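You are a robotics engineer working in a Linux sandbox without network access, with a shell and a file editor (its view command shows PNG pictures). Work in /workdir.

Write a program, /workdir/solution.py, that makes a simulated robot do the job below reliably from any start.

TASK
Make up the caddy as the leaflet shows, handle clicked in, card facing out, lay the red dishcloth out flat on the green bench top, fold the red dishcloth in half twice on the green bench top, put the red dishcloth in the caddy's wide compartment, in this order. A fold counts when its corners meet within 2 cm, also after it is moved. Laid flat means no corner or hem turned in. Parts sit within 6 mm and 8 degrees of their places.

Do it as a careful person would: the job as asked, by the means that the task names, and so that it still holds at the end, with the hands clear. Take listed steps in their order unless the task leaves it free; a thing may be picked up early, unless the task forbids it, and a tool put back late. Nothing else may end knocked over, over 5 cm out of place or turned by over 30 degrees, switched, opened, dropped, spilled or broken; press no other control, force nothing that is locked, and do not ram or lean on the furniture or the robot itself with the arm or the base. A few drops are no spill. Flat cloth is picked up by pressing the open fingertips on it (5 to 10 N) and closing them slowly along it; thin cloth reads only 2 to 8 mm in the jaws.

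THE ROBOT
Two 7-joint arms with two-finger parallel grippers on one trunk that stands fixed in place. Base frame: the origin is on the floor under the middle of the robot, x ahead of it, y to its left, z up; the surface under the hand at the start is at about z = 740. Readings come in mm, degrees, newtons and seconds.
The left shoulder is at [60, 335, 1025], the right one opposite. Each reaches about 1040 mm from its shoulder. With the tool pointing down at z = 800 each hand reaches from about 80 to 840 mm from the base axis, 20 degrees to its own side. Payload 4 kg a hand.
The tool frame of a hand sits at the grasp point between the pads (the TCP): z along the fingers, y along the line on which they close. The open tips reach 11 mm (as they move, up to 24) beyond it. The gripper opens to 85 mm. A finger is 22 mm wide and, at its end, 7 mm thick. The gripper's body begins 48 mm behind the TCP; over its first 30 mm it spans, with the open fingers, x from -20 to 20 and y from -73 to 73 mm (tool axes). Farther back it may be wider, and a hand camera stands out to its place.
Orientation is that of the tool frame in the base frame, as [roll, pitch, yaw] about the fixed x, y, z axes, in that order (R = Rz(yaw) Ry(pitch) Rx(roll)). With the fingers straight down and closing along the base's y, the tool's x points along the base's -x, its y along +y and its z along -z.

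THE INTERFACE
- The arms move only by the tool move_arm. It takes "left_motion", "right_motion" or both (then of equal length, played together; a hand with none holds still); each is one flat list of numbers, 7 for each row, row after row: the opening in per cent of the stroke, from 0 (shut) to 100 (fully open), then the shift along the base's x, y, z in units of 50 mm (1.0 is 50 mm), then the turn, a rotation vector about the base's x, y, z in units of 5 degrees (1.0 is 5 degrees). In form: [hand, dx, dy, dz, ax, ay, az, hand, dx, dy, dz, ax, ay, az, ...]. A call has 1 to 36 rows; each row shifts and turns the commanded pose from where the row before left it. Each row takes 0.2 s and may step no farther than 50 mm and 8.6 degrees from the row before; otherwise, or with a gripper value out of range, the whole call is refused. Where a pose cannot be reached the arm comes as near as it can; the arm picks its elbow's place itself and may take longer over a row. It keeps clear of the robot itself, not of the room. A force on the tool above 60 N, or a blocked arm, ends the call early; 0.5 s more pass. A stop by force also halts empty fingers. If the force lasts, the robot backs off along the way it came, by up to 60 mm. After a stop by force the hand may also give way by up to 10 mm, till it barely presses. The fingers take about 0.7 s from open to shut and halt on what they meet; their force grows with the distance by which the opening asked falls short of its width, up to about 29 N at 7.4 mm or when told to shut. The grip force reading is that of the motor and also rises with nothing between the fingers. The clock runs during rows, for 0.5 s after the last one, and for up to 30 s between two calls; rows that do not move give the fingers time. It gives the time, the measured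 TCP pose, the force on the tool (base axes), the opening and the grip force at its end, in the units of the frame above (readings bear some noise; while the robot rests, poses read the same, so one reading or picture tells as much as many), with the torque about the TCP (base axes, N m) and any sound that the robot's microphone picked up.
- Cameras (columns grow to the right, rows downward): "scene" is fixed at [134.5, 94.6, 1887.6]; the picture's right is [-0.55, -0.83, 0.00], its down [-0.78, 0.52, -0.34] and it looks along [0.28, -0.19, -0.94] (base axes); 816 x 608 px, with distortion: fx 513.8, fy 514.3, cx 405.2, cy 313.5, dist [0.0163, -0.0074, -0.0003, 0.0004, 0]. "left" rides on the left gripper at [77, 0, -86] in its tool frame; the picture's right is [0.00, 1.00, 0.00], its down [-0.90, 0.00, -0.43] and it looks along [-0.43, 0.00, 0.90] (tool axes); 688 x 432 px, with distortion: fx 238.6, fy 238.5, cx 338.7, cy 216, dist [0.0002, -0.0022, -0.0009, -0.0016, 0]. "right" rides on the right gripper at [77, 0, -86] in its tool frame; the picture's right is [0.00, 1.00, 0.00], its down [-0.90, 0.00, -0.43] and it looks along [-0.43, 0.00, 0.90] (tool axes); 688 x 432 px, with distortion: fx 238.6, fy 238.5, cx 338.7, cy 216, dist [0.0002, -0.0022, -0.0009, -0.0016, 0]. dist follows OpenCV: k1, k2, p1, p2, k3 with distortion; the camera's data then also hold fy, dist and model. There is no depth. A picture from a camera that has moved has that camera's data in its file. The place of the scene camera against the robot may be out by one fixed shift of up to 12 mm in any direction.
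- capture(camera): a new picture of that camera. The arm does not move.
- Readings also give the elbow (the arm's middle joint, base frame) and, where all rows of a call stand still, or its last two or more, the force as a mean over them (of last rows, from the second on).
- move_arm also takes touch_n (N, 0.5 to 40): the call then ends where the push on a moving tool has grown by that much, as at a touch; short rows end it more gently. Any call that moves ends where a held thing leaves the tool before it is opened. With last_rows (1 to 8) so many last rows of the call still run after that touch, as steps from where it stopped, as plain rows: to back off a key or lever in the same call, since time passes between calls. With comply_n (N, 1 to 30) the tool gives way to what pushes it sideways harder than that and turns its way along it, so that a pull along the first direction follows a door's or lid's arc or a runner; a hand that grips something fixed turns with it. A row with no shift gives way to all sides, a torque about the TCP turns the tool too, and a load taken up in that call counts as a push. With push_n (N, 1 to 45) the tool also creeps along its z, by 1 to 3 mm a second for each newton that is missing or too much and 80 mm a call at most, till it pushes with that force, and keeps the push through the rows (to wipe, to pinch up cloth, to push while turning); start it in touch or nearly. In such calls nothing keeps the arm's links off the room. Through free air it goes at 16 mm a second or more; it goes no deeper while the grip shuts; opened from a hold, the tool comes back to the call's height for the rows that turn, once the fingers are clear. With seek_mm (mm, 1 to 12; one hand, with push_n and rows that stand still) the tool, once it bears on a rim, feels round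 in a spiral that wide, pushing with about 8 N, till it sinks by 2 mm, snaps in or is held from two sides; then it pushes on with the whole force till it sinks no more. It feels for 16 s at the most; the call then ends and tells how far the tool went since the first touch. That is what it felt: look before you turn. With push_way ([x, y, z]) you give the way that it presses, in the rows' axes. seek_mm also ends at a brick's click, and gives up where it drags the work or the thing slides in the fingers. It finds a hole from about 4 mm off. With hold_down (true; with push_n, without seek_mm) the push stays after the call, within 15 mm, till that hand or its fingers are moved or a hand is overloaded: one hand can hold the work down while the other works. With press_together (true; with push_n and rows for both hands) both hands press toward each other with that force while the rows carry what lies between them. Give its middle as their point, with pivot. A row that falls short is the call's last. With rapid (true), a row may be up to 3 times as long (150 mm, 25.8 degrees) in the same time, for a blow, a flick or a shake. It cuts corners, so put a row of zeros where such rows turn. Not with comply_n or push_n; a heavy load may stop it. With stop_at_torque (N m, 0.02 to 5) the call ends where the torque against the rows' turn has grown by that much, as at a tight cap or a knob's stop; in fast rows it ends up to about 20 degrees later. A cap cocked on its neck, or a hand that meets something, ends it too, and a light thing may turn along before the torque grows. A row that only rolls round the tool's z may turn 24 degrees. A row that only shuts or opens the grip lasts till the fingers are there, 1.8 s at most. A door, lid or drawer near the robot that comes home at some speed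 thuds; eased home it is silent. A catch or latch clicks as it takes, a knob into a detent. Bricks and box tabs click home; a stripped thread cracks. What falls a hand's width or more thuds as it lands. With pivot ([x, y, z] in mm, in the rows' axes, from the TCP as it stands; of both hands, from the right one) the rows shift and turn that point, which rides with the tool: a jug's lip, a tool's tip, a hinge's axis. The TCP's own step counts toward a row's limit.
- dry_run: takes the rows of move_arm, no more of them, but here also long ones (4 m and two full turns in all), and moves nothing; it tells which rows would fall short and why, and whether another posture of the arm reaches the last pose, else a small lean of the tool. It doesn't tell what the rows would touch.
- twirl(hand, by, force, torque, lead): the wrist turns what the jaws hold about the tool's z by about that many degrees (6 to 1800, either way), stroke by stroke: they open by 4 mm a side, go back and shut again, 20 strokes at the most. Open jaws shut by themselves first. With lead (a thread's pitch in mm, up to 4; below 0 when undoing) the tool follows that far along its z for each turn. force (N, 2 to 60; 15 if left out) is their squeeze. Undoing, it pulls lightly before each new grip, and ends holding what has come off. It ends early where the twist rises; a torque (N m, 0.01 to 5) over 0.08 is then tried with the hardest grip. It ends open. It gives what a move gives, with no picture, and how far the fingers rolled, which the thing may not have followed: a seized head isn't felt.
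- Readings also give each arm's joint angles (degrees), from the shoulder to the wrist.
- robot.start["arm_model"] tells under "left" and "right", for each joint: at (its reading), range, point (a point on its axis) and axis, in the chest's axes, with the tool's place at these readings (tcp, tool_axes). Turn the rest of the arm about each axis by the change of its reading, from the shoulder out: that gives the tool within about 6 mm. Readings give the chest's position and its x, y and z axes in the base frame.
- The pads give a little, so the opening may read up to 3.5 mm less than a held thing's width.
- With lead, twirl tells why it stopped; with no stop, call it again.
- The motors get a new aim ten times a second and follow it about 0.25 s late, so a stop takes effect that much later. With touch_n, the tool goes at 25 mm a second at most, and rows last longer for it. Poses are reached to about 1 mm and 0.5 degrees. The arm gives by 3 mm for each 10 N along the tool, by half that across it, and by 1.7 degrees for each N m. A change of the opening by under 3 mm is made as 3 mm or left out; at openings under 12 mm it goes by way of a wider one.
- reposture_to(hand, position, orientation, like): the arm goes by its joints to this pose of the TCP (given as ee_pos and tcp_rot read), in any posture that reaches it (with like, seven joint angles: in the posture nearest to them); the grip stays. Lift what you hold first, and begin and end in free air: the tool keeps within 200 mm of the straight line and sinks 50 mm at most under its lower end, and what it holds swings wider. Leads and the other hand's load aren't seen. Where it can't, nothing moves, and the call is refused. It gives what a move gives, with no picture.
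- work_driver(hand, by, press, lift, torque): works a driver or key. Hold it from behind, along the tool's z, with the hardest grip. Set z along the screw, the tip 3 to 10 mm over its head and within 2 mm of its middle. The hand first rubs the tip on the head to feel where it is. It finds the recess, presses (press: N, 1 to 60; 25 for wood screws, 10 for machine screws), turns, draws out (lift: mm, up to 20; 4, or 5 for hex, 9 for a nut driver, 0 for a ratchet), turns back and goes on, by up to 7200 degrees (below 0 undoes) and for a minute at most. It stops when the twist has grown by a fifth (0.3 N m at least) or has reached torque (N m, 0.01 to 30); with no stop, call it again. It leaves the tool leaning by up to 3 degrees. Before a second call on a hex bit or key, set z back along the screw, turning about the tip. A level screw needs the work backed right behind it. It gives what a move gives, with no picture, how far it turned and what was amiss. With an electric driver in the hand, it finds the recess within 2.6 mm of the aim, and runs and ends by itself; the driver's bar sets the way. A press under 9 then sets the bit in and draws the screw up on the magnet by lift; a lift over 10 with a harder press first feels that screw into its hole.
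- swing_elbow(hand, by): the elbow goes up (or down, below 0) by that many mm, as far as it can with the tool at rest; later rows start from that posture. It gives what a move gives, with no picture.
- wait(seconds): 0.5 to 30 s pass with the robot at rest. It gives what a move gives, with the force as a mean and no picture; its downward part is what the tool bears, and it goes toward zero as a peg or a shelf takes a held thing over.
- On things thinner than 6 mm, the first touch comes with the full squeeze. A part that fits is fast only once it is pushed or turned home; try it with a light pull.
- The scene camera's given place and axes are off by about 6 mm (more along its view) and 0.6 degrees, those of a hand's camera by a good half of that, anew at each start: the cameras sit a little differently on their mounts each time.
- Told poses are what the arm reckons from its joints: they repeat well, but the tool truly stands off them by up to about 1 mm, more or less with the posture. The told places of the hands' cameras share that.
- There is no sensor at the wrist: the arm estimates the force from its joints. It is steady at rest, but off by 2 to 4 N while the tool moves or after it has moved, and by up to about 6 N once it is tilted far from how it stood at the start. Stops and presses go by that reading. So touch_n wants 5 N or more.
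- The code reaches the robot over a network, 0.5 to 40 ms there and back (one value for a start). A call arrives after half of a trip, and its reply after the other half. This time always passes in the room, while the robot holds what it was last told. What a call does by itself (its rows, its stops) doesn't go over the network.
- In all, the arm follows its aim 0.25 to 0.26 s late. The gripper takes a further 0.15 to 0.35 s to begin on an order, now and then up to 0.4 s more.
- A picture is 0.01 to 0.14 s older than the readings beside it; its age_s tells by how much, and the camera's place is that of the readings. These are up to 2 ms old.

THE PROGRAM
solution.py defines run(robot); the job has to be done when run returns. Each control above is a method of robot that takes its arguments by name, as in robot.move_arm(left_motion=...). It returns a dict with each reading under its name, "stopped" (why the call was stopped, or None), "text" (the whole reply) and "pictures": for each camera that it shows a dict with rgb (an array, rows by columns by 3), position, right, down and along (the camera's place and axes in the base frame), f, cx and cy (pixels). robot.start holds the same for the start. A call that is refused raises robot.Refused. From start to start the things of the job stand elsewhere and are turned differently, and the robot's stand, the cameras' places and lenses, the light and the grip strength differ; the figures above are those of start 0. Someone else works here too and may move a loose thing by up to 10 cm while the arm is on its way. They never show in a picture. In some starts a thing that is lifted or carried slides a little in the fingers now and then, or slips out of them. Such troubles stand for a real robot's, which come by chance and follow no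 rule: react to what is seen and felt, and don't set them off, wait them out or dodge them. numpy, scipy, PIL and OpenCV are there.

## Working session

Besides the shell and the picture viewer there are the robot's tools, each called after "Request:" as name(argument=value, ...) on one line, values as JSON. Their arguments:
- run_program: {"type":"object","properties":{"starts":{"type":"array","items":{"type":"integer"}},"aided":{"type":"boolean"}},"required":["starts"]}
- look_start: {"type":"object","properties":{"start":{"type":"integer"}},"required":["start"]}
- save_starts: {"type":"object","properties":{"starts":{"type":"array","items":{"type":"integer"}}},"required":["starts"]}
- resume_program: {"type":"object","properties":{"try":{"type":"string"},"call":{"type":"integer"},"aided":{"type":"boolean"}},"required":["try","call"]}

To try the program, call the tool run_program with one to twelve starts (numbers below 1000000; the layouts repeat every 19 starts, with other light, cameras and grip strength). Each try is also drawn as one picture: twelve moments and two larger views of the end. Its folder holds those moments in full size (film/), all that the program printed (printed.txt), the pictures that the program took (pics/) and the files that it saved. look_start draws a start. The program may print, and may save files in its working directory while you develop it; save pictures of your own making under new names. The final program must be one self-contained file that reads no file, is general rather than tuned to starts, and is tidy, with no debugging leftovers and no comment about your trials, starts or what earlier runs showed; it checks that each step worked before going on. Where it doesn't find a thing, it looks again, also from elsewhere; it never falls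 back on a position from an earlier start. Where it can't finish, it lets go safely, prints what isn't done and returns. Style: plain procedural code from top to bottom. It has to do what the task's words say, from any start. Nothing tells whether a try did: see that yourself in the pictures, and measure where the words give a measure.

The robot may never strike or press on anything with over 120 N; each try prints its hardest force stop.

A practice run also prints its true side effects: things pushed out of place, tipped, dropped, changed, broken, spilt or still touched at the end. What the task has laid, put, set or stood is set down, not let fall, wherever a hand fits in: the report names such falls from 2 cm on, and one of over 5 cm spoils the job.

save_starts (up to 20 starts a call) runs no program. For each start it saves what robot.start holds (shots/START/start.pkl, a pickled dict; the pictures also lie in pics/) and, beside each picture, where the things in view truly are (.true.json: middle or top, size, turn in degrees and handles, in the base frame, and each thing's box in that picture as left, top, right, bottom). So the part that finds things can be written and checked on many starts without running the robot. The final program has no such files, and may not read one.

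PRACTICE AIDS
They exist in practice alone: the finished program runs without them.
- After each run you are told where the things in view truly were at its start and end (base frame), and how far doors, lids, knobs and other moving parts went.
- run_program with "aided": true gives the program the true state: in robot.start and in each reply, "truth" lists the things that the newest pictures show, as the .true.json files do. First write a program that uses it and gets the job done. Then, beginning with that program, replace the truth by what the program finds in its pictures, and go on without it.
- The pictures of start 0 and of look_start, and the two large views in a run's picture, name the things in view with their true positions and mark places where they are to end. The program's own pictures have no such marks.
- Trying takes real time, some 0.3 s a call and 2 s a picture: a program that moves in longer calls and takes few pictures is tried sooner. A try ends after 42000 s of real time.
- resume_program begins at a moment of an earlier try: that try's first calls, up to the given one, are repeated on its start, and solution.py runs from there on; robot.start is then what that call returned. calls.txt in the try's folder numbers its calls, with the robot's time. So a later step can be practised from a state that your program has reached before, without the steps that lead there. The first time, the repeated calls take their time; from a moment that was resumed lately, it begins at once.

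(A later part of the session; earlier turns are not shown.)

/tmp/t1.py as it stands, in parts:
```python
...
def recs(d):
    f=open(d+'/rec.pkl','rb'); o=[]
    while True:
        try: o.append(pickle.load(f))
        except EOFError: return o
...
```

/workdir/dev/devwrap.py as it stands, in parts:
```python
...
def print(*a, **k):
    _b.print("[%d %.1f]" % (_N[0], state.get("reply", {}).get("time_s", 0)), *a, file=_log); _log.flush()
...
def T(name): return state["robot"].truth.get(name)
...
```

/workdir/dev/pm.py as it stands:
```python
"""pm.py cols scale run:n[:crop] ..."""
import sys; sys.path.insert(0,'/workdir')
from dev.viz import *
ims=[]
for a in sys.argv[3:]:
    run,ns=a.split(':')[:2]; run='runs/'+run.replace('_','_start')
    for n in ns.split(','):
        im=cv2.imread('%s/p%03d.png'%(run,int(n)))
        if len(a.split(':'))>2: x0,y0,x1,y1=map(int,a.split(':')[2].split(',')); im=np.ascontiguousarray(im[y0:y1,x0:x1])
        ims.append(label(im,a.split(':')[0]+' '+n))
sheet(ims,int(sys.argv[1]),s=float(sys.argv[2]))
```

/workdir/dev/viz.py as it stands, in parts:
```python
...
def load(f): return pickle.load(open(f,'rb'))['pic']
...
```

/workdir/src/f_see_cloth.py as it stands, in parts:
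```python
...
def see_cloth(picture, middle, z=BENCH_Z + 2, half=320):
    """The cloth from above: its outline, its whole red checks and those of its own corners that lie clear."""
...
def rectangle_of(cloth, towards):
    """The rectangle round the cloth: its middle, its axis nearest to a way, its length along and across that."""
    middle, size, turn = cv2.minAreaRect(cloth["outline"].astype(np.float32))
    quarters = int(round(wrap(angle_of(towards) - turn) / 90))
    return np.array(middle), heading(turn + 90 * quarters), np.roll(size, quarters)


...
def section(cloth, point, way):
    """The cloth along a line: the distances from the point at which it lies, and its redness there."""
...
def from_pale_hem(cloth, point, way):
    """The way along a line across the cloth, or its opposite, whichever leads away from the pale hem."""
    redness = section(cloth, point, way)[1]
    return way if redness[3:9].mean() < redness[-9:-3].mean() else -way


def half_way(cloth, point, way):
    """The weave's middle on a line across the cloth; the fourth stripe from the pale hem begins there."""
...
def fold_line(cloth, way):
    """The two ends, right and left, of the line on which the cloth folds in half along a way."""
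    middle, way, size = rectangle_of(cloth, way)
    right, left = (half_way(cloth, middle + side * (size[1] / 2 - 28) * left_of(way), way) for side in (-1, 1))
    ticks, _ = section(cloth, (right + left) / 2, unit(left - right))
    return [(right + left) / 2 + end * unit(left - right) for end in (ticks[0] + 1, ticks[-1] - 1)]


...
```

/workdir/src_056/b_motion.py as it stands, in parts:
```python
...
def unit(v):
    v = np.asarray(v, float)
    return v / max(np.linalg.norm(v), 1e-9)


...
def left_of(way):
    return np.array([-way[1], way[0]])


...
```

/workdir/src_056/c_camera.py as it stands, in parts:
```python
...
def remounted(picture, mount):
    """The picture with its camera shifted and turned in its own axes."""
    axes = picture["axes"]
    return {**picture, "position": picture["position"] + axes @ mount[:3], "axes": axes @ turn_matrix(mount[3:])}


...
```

```bash
cd /workdir; r=$(ls -d runs/* | tail -1); grep -v juts $r/log.txt | cut -c1-170; python dev/pm.py 3 1.6 066_58:$(ls $r/p[0-9]*.png | sed 's/.*p0*\([0-9]*\).png/\1/' | sed -n 2,4p | paste -sd,):190,40,490,340
```

```text
[2 460.9]    see: area 0.53 whole ['0:4/f2', '0:145/f2', '2:142/f5', '2:2/f6'] open 0.52
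[2 460.9]       cloth 336,137,7 336,-158,3 337,-164,1 335,131,3 d [295, 6, 295, 7, 301, 289] open 0.52
[8 471.8] pinch [('left', array([433. , -13.5, 767.2, 178. ,  -7.5,   0.1]), 4.0)]
[8 471.8]       cloth 364,125,8 364,-149,3 366,-155,1 361,120,3 d [274, 6, 275, 7, 280, 269] open 0.43
[9 472.7]    lifted [3.6]
[16 480.5]       cloth 363,113,7 365,-134,3 367,-141,1 361,107,3 d [247, 7, 248, 7, 254, 241] open 0.37
[17 485.2] tent [0. 4.] 3.6 4.4
[20 491.0] hangs [(array([194.6,  73.9, 899.9, 270. ,  -4.1, -17.2]), 3.6), (array([194.5, -13.7, 900.5, 270.3,   0. ,  17.2]), 4.4)]
[20 491.0]       cloth 198,-26,28 220,-3,5 228,5,1 199,-23,24 d [39, 12, 46, 5, 50, 34] open 0.08
[21 494.4] laid [(array([440.7,  73.7, 775.7, 270.3, -31.9, -17.5]), 3.6), (array([440.9, -13.1, 776.3, 269.8, -32. ,  17.4]), 4.4)]
[21 494.4]       cloth 323,-35,7 302,-10,1 291,-5,1 322,-34,6 d [33, 12, 42, 1, 44, 31] open 0.24
[26 505.6]    see: area 0.29 whole ['1:197/f7'] open 0.28
[26 505.6] FOLDED [167. 169.] 1.16 jut 30.2
[26 505.6]       cloth 322,-34,7 302,-10,1 290,-5,1 321,-34,6 d [31, 13, 42, 1, 43, 31] open 0.28
[26 505.6] Traceback (most recent call last):
  File "solution.py", line 1725, in run
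    try: dev_main(_Proxy(robot))
         ~~~~~~~~^^^^^^^^^^^^^^^
  File "solution.py", line 1753, in dev_main
    stow(fold_second(cloth, 30))
         ~~~~~~~~~~~^^^^^^^^^^^
  File "solution.py", line 1596, in fold_second
    return check_folded(fold(yaws, path), SIDE / 2, leeway)
  File "solution.py", line 1564, in check_folded
    raise Setback("the dishcloth's corners do not meet")
<run_path>.Setback: the dishcloth's corners do not meet
```

View /workdir/pics/a.png

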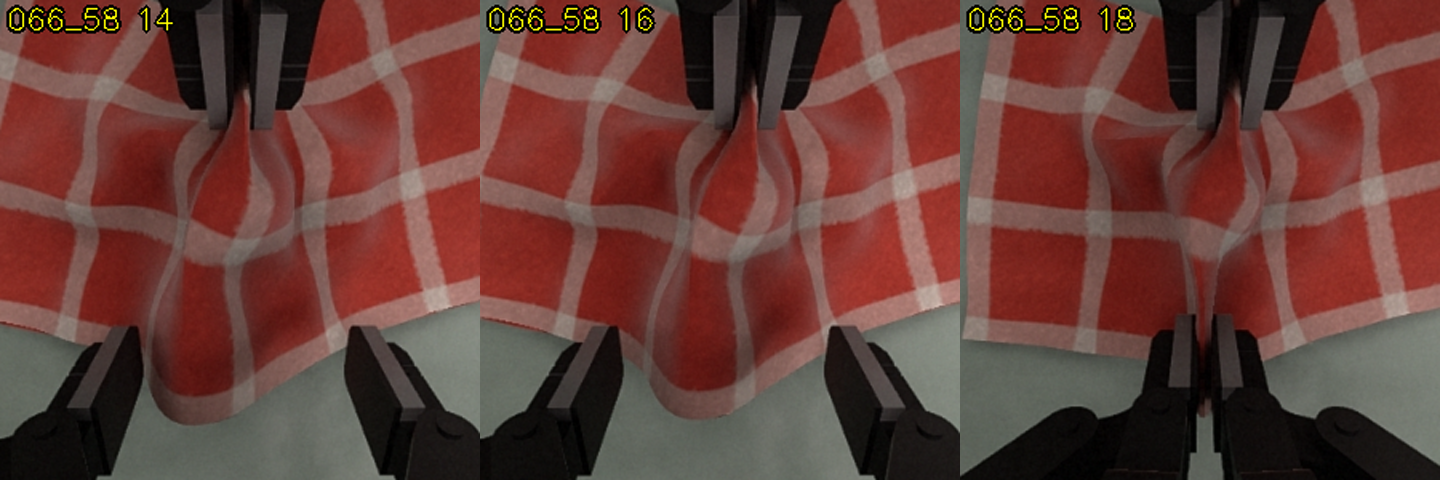

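```bash
cd /workdir; cat dev/f3.py; echo ----; cat dev/f10.py; echo ----; cat dev/f11.py; python dev/f3.py 042 044 | cut -c1-200
```

```text
"""fold-2 rows vs outcome"""
import sys,glob; sys.path.insert(0,'/workdir')
from dev.viz import *
np.set_printoptions(precision=0,suppress=True,linewidth=200)
oc=lambda r: np.array(tr(r,'red dishcloth')['own_corners'])
for run in sys.argv[1:]:
  for d in sorted(glob.glob('/workdir/runs/%s_start*'%run)):
    R=recs(d); top=None
    for k,r in enumerate(R):
        if r['call']!='move_arm' or 'slide_fingers' not in r['who'] or 'pinch' not in r['who']: continue
        if 'fold_first' in r['who']: top=np.argsort(oc(R[k-3])[:,0])[:2]
        if 'fold_second' in r['who']:
            c=[q for q in R[k:k+9] if 'carry' in q['who'] and q['call']=='move_arm']
            if len(c)<3: continue
            p=R[k-1]; near='left' if p['left_ee_pos'][0]<p['right_ee_pos'][0] else 'right'; far='left' if near=='right' else 'right'
            a,b,h,l=oc(R[k-3]),oc(r),oc(c[1]),oc(c[2])
            n,f=np.array(p[near+'_ee_pos'][:2]),np.array(p[far+'_ee_pos'][:2]); u=(f-n)/np.linalg.norm(f-n); v=np.array([-u[1],u[0]])
            s=(a[:,:2]-n)@v; t=(a[:,:2]-n)@u
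            order=sorted(range(4),key=lambda i:(i not in top, s[i]))
            z=np.clip(a[:,2]-741-2*np.isin(range(4),top),0,14); curl=14.5-np.sqrt(14.5**2-z**2)
            sp=max(np.linalg.norm(l[i]-l[j]) for i in range(4) for j in range(4))
            print(run,d[-2:],near[0],'TR TL LR LL: dist',(abs(s))[order],'z',(a[:,2]-741)[order],'along',t[order],'moved',(abs(s)-abs((b[:,:2]-n)@v))[order],'hang',(c[1][near+'_ee_pos'][2]-h[:,2])[order],'w %.1f %.1f'%(r[near+'_width'],c[1][near+'_width']),'x',(l[:,0]-l[:,0].mean())[order],'y',(l[:,1]-l[:,1].mean())[order],'%.0f'%sp)
----
"""fold-1 views: strips at the near edge, profile of redness; offset by picture against truth and outcome"""
import sys,glob; sys.path.insert(0,'/workdir')
from dev.viz import *
m=lib(); m.__dict__['print']=lambda *a,**k:None
oc=lambda r: np.array(tr(r,'red dishcloth')['own_corners'])
ims=[]
for run in sys.argv[1:]:
  for d in sorted(glob.glob('/workdir/runs/%s_start*'%run)):
    R=recs(d)
    ks=[k for k,r in enumerate(R) if r['call']=='capture' and 'fold_first' in r['who'] and 'view_cloth' in r['who']]
    if not ks: continue
    k=ks[0]; r=R[k]; c=oc(r)
    k0=next(j for j,q in enumerate(R) if 'fold_first' in q['who']); top=np.argsort(oc(R[k0-1])[:,0])[:2]; low=[i for i in range(4) if i not in top]
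    tR,tL=sorted(top,key=lambda i:c[i,1]); lR,lL=sorted(low,key=lambda i:c[i,1])
    o=(c[tR,1]-c[lR,1]+c[tL,1]-c[lL,1])/2
    e=[q for q in R[k:k+22] if 'fold_second' in q['who'] and 'release' in q['who']]
    sp=max(np.linalg.norm(a-b) for a in oc(e[0]) for b in oc(e[0])) if e else 0
    p=pic(r); mid=c[:,:2].mean(0)+[70,0]
    im=ortho(p,mid,170,743,0.65)[125:400]
    ims.append(label(im,'%s o=%+.1f -> %.0f'%(d[-11:],o,sp)))
sheet(ims,3)
----
"""direct fold-2 pinches: sole places against the top layer's stripes, offset at the pinch line, outcome"""
import sys,glob,re; sys.path.insert(0,'/workdir')
from dev.viz import *
from numpy import array
from scipy.ndimage import map_coordinates, gaussian_filter1d
m=lib(); m.__dict__['print']=lambda *a,**k:None
oc=lambda r: np.array(tr(r,'red dishcloth')['own_corners'])
def mount_of(d):
    if not d.split('/')[-1].startswith(('042','043','044','056')): d='/workdir/runs/044_start58'
    l=[x for x in open(d+'/log.txt') if 'calibrate left' in x]
    return np.array([float(v) for v in re.findall(r'\[([^\]]*)\]',l[-1])[2].split()])
def profile(p,pt,across,along,z):
    t=np.arange(-170,170.1,0.25); red,mask=m.cloth_colours(p)
    P=pt+t[:,None,None]*across+np.arange(-8,9,2)[:,None]*along
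    uv=m.project(p,np.concatenate([P,np.full(P.shape[:2]+(1,),z)],-1))
    rgb=p['rgb'].astype(np.float32); img=rgb[...,0]-rgb[...,1]
    return t,map_coordinates(img,[uv[...,1],uv[...,0]],order=1).mean(1),map_coordinates(rgb[...,1],[uv[...,1],uv[...,0]],order=1).mean(1)
def measure(p,pt,across,along):
    t,r,g=profile(p,pt,across,along,743.5)
    bench=np.median(np.r_[r[:40],r[-40:]]); top=np.percentile(r,80)
    ins=np.flatnonzero(r>bench+0.18*(top-bench)); a,b=t[ins[0]],t[ins[-1]]
    f=lambda x: np.interp(x,t,r)
    sign=1 if f(a+6)<f(b-6) else -1
    cs=[]
    for k in (-2,-1,0,1,2):
        w=np.abs(t-((a+b)/2+sign*5.5+k*48.9))<17; pale=np.clip((r[w].max()+r[w].min())/2-r[w],0,None); cs.append(np.average(t[w],weights=pale))
    def edge(x,s):
        half=(np.mean(f(x+s*np.arange(5,8)))+bench)/2; w=np.flatnonzero((np.abs(t-x)<7)&(r>half)); return t[w[0] if s>0 else w[-1]]
    a,b=edge(a,1),edge(b,-1)
    cell=(cs[4]-cs[0])/4; c=np.mean(cs[1:4])-sign*5.5
    ea,eb=(cs[0]-sign*5.5-cell),(cs[4]-sign*5.5+cell)
    return c,cell,ea-a,b-eb,sign
out=[]
for run in sys.argv[1:]:
  for d in sorted(glob.glob('/workdir/runs/%s_start*'%run)):
    R=recs(d); top=[0,1]; n=0
    for k,r in enumerate(R):
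        if r['call']!='move_arm' or 'slide_fingers' not in r['who'] or 'pinch' not in r['who']: continue
        if 'fold_first' in r['who']: top=np.argsort(oc(R[k-3])[:,0])[:2]
        if 'fold_second' in r['who'] or run>'057':
            c=[q for q in R[k:k+9] if 'carry' in q['who'] and q['call']=='move_arm']
            if len(c)<3 or R[k-1]['right_width']<60: continue
            v=[q for q in R[:k] if q['call']=='capture' and 'view_cloth' in q['who']][-1]
            p=m.remounted(pic(v),mount_of(d)); q=R[k-1]
            ax=m.Rotation.from_euler('xyz',q['right_tcp_rot'],degrees=True).as_matrix()
            pt=(np.array(q['right_ee_pos'])+18*ax[:,2])[:2]; across=m.unit(ax[:2,1]); across*=np.sign(across[1]); along=-m.left_of(across)
            cen,cell,jr,jl,sign=measure(p,pt,across,along)
            a=oc(R[k-3]); s=(a[:,:2]-pt)@across; order=sorted(range(4),key=lambda i:(i not in top,s[i])); s=s[order]
            o=(s[0]+s[1]-s[2]-s[3])/2; hang=(c[1]['right_ee_pos'][2]-oc(c[1])[:,2])[order]; l=oc(c[2]); sp=max(np.linalg.norm(x-y) for x in l for y in l)
            h=q['right_width']/2+3.5; n+=1
            out.append('%s %d pale %s cell %.1f juts R %+.1f L %+.1f o_pic %+.1f o_true %+.1f | centre %+.1f (corners %+.1f) cR %.1f cL %.1f | hang %s sp %.0f %s'%(d[-11:].replace('start',''),n,'R' if sign>0 else 'L',cell,jr,jl,jr-jl,o,cen,(s[0]+s[1])/2,h+cen,h-cen,' '.join('%.0f'%x for x in hang),sp,'OK' if hang[2:].max()<150 and hang.min()>127 else '--'))
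print('\n'.join(out))
042 31 r TR TL LR LL: dist [146. 146. 149. 147.] z [7. 2. 5. 0.] along [-20. -20. -22. -22.] moved [29. 35. 30. 34.] hang [137. 140. 145. 149.] w 6.5 5.1 x [ 5. -1.  1. -6.] y [ 0.  1. -2.  1.] 11
042 33 r TR TL LR LL: dist [148. 149. 145. 151.] z [4. 7. 0. 6.] along [-18. -15. -20. -17.] moved [41. 32. 36. 28.] hang [139. 144. 156. 159.] w 3.6 3.6 x [11.  5. -8. -9.] y [-8. -1.  5.  5.] 26
042 33 r TR TL LR LL: dist [147. 147. 152. 143.] z [3. 7. 2. 0.] along [-12. -20. -16. -23.] moved [29. 45. 29. 33.] hang [141. 137. 154. 139.] w 4.0 4.0 x [  4.   2. -10.   4.] y [ 4. -6.  8. -4.] 20
042 34 r TR TL LR LL: dist [150. 147. 154. 142.] z [9. 1. 1. 1.] along [-13. -20. -17. -22.] moved [35. 37. 29. 29.] hang [137. 138. 157. 140.] w 4.0 4.0 x [  5.   2. -11.   3.] y [ 2. -5.  4. -2.] 17
042 35 r TR TL LR LL: dist [146. 148. 149. 147.] z [2. 1. 0. 0.] along [-15. -22. -21. -11.] moved [33. 28. 34. 27.] hang [138. 140. 142. 143.] w 4.4 4.4 x [ 2. -3.  2. -2.] y [ 2. -4. -2.  2.] 9
042 36 r TR TL LR LL: dist [146. 147. 152. 143.] z [2. 3. 0. 2.] along [-19. -19. -21. -23.] moved [37. 27. 29. 25.] hang [141. 143. 161. 143.] w 5.5 4.7 x [  5.   4. -12.   3.] y [ 2. -4.  8. -6.] 21
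042 37 r TR TL LR LL: dist [149. 146. 145. 152.] z [1. 2. 0. 0.] along [-24. -17. -25. -22.] moved [29. 31. 30. 25.] hang [140. 131. 143. 143.] w 3.8 3.5 x [ 3.  2.  1. -6.] y [-2. -1.  6. -3.] 12
042 38 r TR TL LR LL: dist [147. 149. 146. 149.] z [7. 3. 3. 0.] along [ -2. -19. -15. -18.] moved [34. 43. 33. 40.] hang [134. 135. 141. 146.] w 4.0 4.0 x [ 4. -1.  1. -4.] y [ 3. -2. -5.  5.] 11
042 39 r TR TL LR LL: dist [146. 150. 144. 152.] z [2. 2. 0. 0.] along [-25. -18. -25. -20.] moved [28. 32. 26. 32.] hang [137. 134. 146. 162.] w 6.5 4.8 x [ 11.   1.   3. -16.] y [-9.  1. -3. 10.] 33
042 40 r TR TL LR LL: dist [147. 142. 146. 149.] z [5. 6. 0. 3.] along [-18. -21. -21. -22.] moved [33. 31. 34. 31.] hang [138. 133. 145. 147.] w 4.9 4.1 x [ 4.  6. -0. -9.] y [ 0. -2.  0.  2.] 16
042 41 r TR TL LR LL: dist [150. 146. 152. 141.] z [ 3. 10.  0.  5.] along [-19. -20. -21. -22.] moved [40. 27. 30. 26.] hang [130. 137. 141. 136.] w 3.5 3.5 x [12. -6. -2. -5.] y [-6.  2. -4.  6.] 22
042 42 r TR TL LR LL: dist [149. 149. 144. 151.] z [2. 2. 0. 0.] along [-22. -20. -22. -21.] moved [30. 34. 30. 33.] hang [140. 141. 143. 144.] w 4.1 4.1 x [ 2. -2.  2. -2.] y [-4.  3.  1.  0.] 9
044 55 r TR TL LR LL: dist [149. 148. 149. 143.] z [ 6. 10.  0.  2.] along [-15. -21. -16. -24.] moved [33. 28. 32. 26.] hang [143. 141. 145. 141.] w 4.3 4.1 x [-0.  1. -0. -0.] y [ 2. -3.  0.  0.] 14
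044 56 r TR TL LR LL: dist [150. 147. 153. 142.] z [3. 8. 0. 5.] along [-14. -25. -12. -27.] moved [34. 25. 31. 23.] hang [140. 142. 157. 143.] w 4.8 4.4 x [  4.   2. -10.   2.] y [  5. -11.  13.  -8.
044 56 r TR TL LR LL: dist [147. 148. 147. 142.] z [ 3. 13.  0. 12.] along [-16. -17. -16. -19.] moved [30. 43. 26. 32.] hang [130. 141. 141. 139.] w 4.4 4.0 x [ 9. -3. -3. -3.] y [-4.  1. -2.  4.] 21
044 58 r TR TL LR LL: dist [147. 148. 153. 142.] z [2. 6. 0. 2.] along [-12. -24. -11. -25.] moved [30. 28. 27. 25.] hang [139. 138. 159. 140.] w 4.0 4.0 x [  6.   2. -12.   3.] y [-9.  5. -4.  8.] 20
044 58 r TR TL LR LL: dist [142. 149. 142. 153.] z [3. 5. 2. 0.] along [ -4. -14. -28. -15.] moved [33. 32. 33. 22.] hang [129. 141. 130. 157.] w 7.2 4.4 x [ 79. -25. -15. -40.] y [-2. -0. -6.  9.] 12
044 58 r TR TL LR LL: dist [143. 149. 145. 151.] z [8. 2. 0. 0.] along [-20. -19. -22. -22.] moved [29. 30. 22. 23.] hang [136. 139. 156. 173.] w 2.9 2.9 x [ 25.  18. -22. -20.] y [-29. -30.  34.  26.
044 58 r TR TL LR LL: dist [147. 142. 151. 146.] z [7. 5. 0. 0.] along [-14. -19. -17. -21.] moved [31. 43. 31. 30.] hang [139. 136. 145. 144.] w 4.8 4.8 x [ 2.  0.  0. -4.] y [ 1.  0. -2.  0.] 8
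044 59 r TR TL LR LL: dist [152. 144. 151. 146.] z [1. 7. 0. 0.] along [-19. -18. -19. -21.] moved [35. 30. 34. 29.] hang [139. 139. 143. 143.] w 4.8 4.5 x [ 5. -3.  3. -6.] y [-4.  3. -1.  1.] 13
044 61 r TR TL LR LL: dist [152. 146. 147. 148.] z [1. 2. 0. 0.] along [-17. -20. -18. -23.] moved [34. 31. 33. 30.] hang [139. 139. 142. 145.] w 4.0 4.0 x [ 3. -3.  1. -2.] y [-2.  3.  0. -1.] 9
044 62 r TR TL LR LL: dist [146. 148. 151. 144.] z [9. 1. 4. 0.] along [-19. -20. -23. -22.] moved [31. 29. 27. 28.] hang [136. 138. 158. 138.] w 4.5 4.5 x [  4.   4. -14.   6.] y [ 0. -6. 10. -6.] 25
044 63 r TR TL LR LL: dist [126. 133. 131. 130.] z [2. 3. 0. 0.] along [-28. -29. -32. -29.] moved [-2.  1. -3.  2.] hang [155. 157. 166. 163.] w 2.9 2.9 x [ 3.  1. -3. -2.] y [-6. -0. -3. 10.] 17
044 63 r TR TL LR LL: dist [148. 145. 151. 144.] z [2. 2. 0. 2.] along [-18. -19. -20. -22.] moved [33. 28. 29. 29.] hang [141. 138. 163. 142.] w 11.5 4.7 x [  4.   7. -15.   3.] y [-1. -5. 12. -7.] 2
044 63 r TR TL LR LL: dist [144. 134. 147. 133.] z [3. 2. 2. 0.] along [-16. -25. -17. -25.] moved [36. 33. 29. 30.] hang [140. 126. 178. 164.] w 10.8 10.4 x [ 16.  30. -31. -16.] y [-26. -38.  47.  1
044 63 r TR TL LR LL: dist [144. 141. 139. 155.] z [15. 19.  0.  1.] along [-16. -13. -26. -20.] moved [31. 29. 31. 27.] hang [134. 129. 143. 153.] w 11.5 4.3 x [  1.  10.  -1. -10.] y [ 0.  2. -4.  0
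044 63 r TR TL LR LL: dist [142. 142. 142.  87.] z [5. 1. 0. 0.] along [ -5. -21.  -8.  10.] moved [39. 29. 37. 21.] hang [128. 138. 131. 151.] w 5.0 4.7 x [  9.  -1.   9. -16.] y [ -5. -11.  -9.  26.
044 64 r TR TL LR LL: dist [149. 141. 144. 151.] z [3. 2. 0. 0.] along [-19. -18. -21. -19.] moved [32. 31. 32. 31.] hang [140. 123. 145. 139.] w 4.4 4.4 x [  8.  10.   6. -24.] y [-10.  -3.  -8.  22.
044 64 r TR TL LR LL: dist [143. 149. 150. 143.] z [2. 4. 0. 0.] along [-15. -18. -17. -18.] moved [24. 27. 25. 25.] hang [134. 142. 159. 141.] w 12.7 4.0 x [  5.   5. -15.   5.] y [-2. -8. 16. -6.] 3
044 64 r TR TL LR LL: dist [142. 144. 151. 142.] z [17. 11.  0.  5.] along [ -8. -24. -19. -21.] moved [33. 25. 29. 25.] hang [130. 138. 144. 137.] w 6.0 4.0 x [ 3.  0. -1. -2.] y [ 0. -2. -1.  3.] 16
044 66 r TR TL LR LL: dist [147. 148. 151. 144.] z [2. 2. 0. 0.] along [-20. -23. -21. -23.] moved [34. 29. 26. 28.] hang [135. 140. 155. 138.] w 4.5 4.5 x [  9.   0. -12.   3.] y [-9.  6. -5.  9.] 21
044 66 r TR TL LR LL: dist [149. 148. 152. 144.] z [2. 4. 0. 0.] along [-10. -22. -14. -24.] moved [33. 44. 30. 32.] hang [142. 124. 159. 143.] w 4.5 4.0 x [  1.  17. -15.  -2.] y [  6. -16.  10.  -0.
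044 66 r TR TL LR LL: dist [148. 145. 147. 148.] z [2. 2. 0. 0.] along [-14. -19. -12. -21.] moved [38. 28. 35. 27.] hang [137. 138. 145. 144.] w 4.8 4.8 x [ 3.  0. -1. -3.] y [-2.  4.  2. -2.] 8
```

```bash
cd /workdir; cat > dev/f13.py <<'E'
"""fold-1 views: offset of the lower layer by picture against truth"""
import sys,glob,re; sys.path.insert(0,'/workdir')
from dev.viz import *
m=lib(); g=m.see_cloth.__globals__; g['print']=lambda *a,**k:None
oc=lambda r: np.array(tr(r,'red dishcloth')['own_corners'])
def mount_of(d):
    l=[x for x in open(d+'/log.txt') if 'calibrate left' in x]
    return np.array([float(v) for v in re.findall(r'\[([^\]]*)\]',l[-1])[2].split()])
out=[]
for run in sys.argv[1:]:
  for d in sorted(glob.glob('/workdir/runs/%s_start*'%run)):
    R=recs(d); n=0
    for k,r in enumerate(R):
        if r['call']=='move_arm' and 'slide_fingers' in r['who'] and 'fold_first' in r['who']: top=np.argsort(oc(R[k-3])[:,0])[:2]
        if r['call']=='capture' and 'fold_first' in r['who'] and 'view_cloth' in r['who'] and k+1<len(R) and 'fold_second' in R[k+1]['who']:
            n+=1
            c=oc(r); low=[i for i in range(4) if i not in top]
            tR,tL=sorted(top,key=lambda i:c[i,1]); lR,lL=sorted(low,key=lambda i:c[i,1])
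            o=-(c[tR,1]-c[lR,1]+c[tL,1]-c[lL,1])/2
            cloth=m.see_cloth(m.remounted(pic(r),mount_of(d)),c[:,:2].mean(0)+[70,0])
            mid,way,size=m.rectangle_of(cloth,m.LEFTWARD); back=m.left_of(way)
            e=[]
            for dist in (28,70,117):
                pt=mid+(size[1]/2-dist)*back; t,red=m.section(cloth,pt,way)
                e.append(2*((t[0]+t[-1])/2-(m.half_way(cloth,pt,way)-pt)@way))
            sy=m.from_pale_hem(cloth,mid+25*back,way)@way
            t,red=m.section(cloth,mid+25*way,-back); pale=red[3:9].mean()<red[20:30].mean()-0.4
            a,b=m.fold_line(cloth,-m.LEFTWARD); far=(mid-70*back)
            skew=m.unit(b-a)@way*145
            out.append((o,*e,sy,pale,skew,n))
            print(d[-11:],n,'o %+.1f  pic %+.1f %+.1f %+.1f  pale hem %s, near hem pale %d  skew %+.1f'%(o,*e,'R' if sy>0 else 'L',pale,skew))
np.save('/tmp/o.npy',out)
E
python dev/f13.py 042 043 044 056 | awk '$2==1'
```

```text
042_start31 1 o -1.0  pic +3.9 +1.6 +1.4  pale hem R, near hem pale 1  skew +2.0
042_start33 1 o +2.5  pic +3.0 +1.2 +3.0  pale hem R, near hem pale 1  skew +0.8
042_start34 1 o -4.5  pic -2.3 -3.0 -1.2  pale hem L, near hem pale 1  skew -1.5
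042_start35 1 o -2.0  pic +4.3 +3.7 +0.5  pale hem R, near hem pale 0  skew -1.3
042_start36 1 o -5.0  pic -3.1 -1.4 -0.1  pale hem L, near hem pale 1  skew -3.9
042_start37 1 o +5.0  pic +3.4 +3.1 +2.2  pale hem R, near hem pale 1  skew +2.5
042_start38 1 o +0.5  pic -1.3 +1.2 +1.2  pale hem L, near hem pale 1  skew -1.3
042_start39 1 o +2.0  pic +3.0 +2.5 +2.4  pale hem R, near hem pale 1  skew +3.4
042_start40 1 o +4.0  pic +2.3 -0.3 +0.5  pale hem R, near hem pale 1  skew +0.7
042_start41 1 o -3.5  pic -2.1 -2.1 +0.1  pale hem L, near hem pale 1  skew -0.9
042_start42 1 o +3.5  pic +2.7 +5.0 +2.7  pale hem R, near hem pale 1  skew -0.1
043_start43 1 o -4.0  pic -3.7 -1.4 -0.6  pale hem L, near hem pale 1  skew -1.1
043_start44 1 o +12.5  pic +10.0 +7.7 +3.0  pale hem R, near hem pale 0  skew +6.2
043_start45 1 o +4.0  pic +2.6 +1.9 +2.6  pale hem R, near hem pale 1  skew -0.6
043_start48 1 o +5.5  pic +6.8 +4.8 +2.6  pale hem R, near hem pale 1  skew +3.5
043_start49 1 o -7.0  pic -8.0 -3.8 -3.1  pale hem L, near hem pale 1  skew -5.1
043_start50 1 o -4.5  pic +0.8 +2.1 +1.5  pale hem R, near hem pale 0  skew -1.8
043_start53 1 o -4.5  pic -3.1 -1.1 -1.0  pale hem L, near hem pale 1  skew +0.2
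043_start54 1 o +11.5  pic -0.3 +1.3 -2.0  pale hem L, near hem pale 0  skew +3.0
044_start55 1 o -2.5  pic -1.6 -0.9 +0.2  pale hem L, near hem pale 1  skew -3.1
044_start56 1 o -4.0  pic -1.8 -2.8 -0.7  pale hem L, near hem pale 1  skew -3.7
044_start58 1 o -6.0  pic -4.8 -1.5 +0.2  pale hem L, near hem pale 1  skew -5.5
044_start59 1 o +1.5  pic -2.7 -1.7 -1.8  pale hem L, near hem pale 0  skew -0.1
044_start61 1 o +3.5  pic +2.9 +2.3 +2.0  pale hem R, near hem pale 1  skew +0.7
044_start62 1 o -4.5  pic -1.0 -2.8 -1.4  pale hem L, near hem pale 1  skew -0.8
044_start63 1 o -5.0  pic -2.6 -2.5 +0.1  pale hem L, near hem pale 1  skew -2.7
044_start64 1 o +7.5  pic +3.3 +3.1 +2.5  pale hem R, near hem pale 1  skew +2.2
044_start66 1 o -4.0  pic -1.8 -1.0 -2.0  pale hem L, near hem pale 1  skew +0.1
056_start67 1 o -4.5  pic -4.0 -0.9 -0.8  pale hem L, near hem pale 1  skew -1.0
056_start69 1 o +3.0  pic +2.3 +0.5 +1.9  pale hem R, near hem pale 1  skew -0.7
056_start70 1 o -10.0  pic -8.9 -3.5 -0.3  pale hem L, near hem pale 1  skew -3.9
056_start71 1 o -0.0  pic +5.5 +4.9 +3.6  pale hem R, near hem pale 0  skew +1.9
056_start72 1 o -0.5  pic -1.2 -1.9 -1.2  pale hem L, near hem pale 1  skew -1.4
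056_start73 1 o +2.5  pic -4.9 -1.6 -3.0  pale hem L, near hem pale 0  skew -0.8
056_start74 1 o -1.0  pic -0.7 -0.2 +1.7  pale hem L, near hem pale 1  skew -2.5
056_start75 1 o +7.0  pic +3.3 +3.1 +1.5  pale hem R, near hem pale 1  skew +0.5
056_start76 1 o +5.5  pic +3.8 +3.7 +4.2  pale hem R, near hem pale 1  skew +1.3
056_start77 1 o -4.0  pic +1.0 -0.9 +3.3  pale hem R, near hem pale 0  skew -1.9
056_start78 1 o +1.0  pic -3.3 -5.3 -3.5  pale hem L, near hem pale 0  skew +0.5
```

```bash
cd /workdir; python - <<'E'
import re
s=open('dev/f13.py').read()
s=s.replace("out.append((o,*e,sy,pale,skew,n))","""u=m.unit(b-a); v=m.left_of(u); cen=((c[tR,:2]+c[tL,:2])/2-a)@v; cl=((c[lR,:2]+c[lL,:2])/2-a)@v
            out.append((o,*e,sy,pale,skew,n,cen,cl,max(c[tR,2],c[tL,2])-740,np.linalg.norm(c[tR]-c[tL]),np.linalg.norm(c[lR]-c[lL])))""")
open('dev/f13.py','w').write(s)
E
python dev/f13.py 042 043 044 056 > /dev/null; python - <<'E'
import numpy as np
np.set_printoptions(precision=2,suppress=True,linewidth=200)
D=np.load('/tmp/o.npy'); D=D[(D[:,7]==1)&(np.abs(D[:,0])<11)&(D[:,11]>288)&(D[:,12]>288)]
o,p28,p70,p117,sy,pale,skew,n,cen,cl=D.T[:10]; sy=np.sign(sy); pr=sy*(2*pale-1); print(len(D))
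def fit(y,**X):
    A=np.stack(list(X.values()),1); w=np.linalg.lstsq(A,y,rcond=None)[0]; print(dict(zip(X,w.round(2))),'sd %.2f'%np.std(y-A@w))
one=np.ones(len(D))
print('top centre vs line'); fit(cen,one=one,sy=sy,pr=pr)
print('lower centre vs line'); fit(cl,one=one); fit(cl,one=one,sy=sy,pr=pr); fit(cl,p28=p28); fit(cl,p28=p28,sy=sy); fit(cl,p28=p28,sy=sy,skew=skew); fit(cl,p28=p28,pr=pr,sy=sy,skew=skew); fit(cl,skew=skew,one=one); fit(cl,p28=p28,skew=skew,one=one);fit(cl,pr=pr,skew=skew,one=one)
print('o'); fit(o,pr=pr); fit(o,p28=p28,sy=sy,skew=skew);fit(o,pr=pr,skew=skew)
E
```

```text
35
top centre vs line
{'one': np.float64(-0.56), 'sy': np.float64(0.61), 'pr': np.float64(-1.21)} sd 1.43
lower centre vs line
{'one': np.float64(-0.87)} sd 3.83
{'one': np.float64(-0.58), 'sy': np.float64(1.65), 'pr': np.float64(1.73)} sd 2.30
{'p28': np.float64(0.91)} sd 2.13
{'p28': np.float64(0.89), 'sy': np.float64(0.06)} sd 2.13
{'p28': np.float64(0.61), 'sy': np.float64(-0.19), 'skew': np.float64(0.81)} sd 1.87
{'p28': np.float64(0.85), 'pr': np.float64(1.62), 'sy': np.float64(-1.42), 'skew': np.float64(0.41)} sd 1.50
{'skew': np.float64(1.44), 'one': np.float64(-0.12)} sd 2.40
{'p28': np.float64(0.61), 'skew': np.float64(0.7), 'one': np.float64(-0.48)} sd 1.87
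{'pr': np.float64(1.45), 'skew': np.float64(0.97), 'one': np.float64(-0.24)} sd 2.15
o
{'pr': np.float64(3.61)} sd 2.26
{'p28': np.float64(0.37), 'sy': np.float64(0.73), 'skew': np.float64(0.77)} sd 2.63
{'pr': np.float64(2.87), 'skew': np.float64(0.52)} sd 2.10
```

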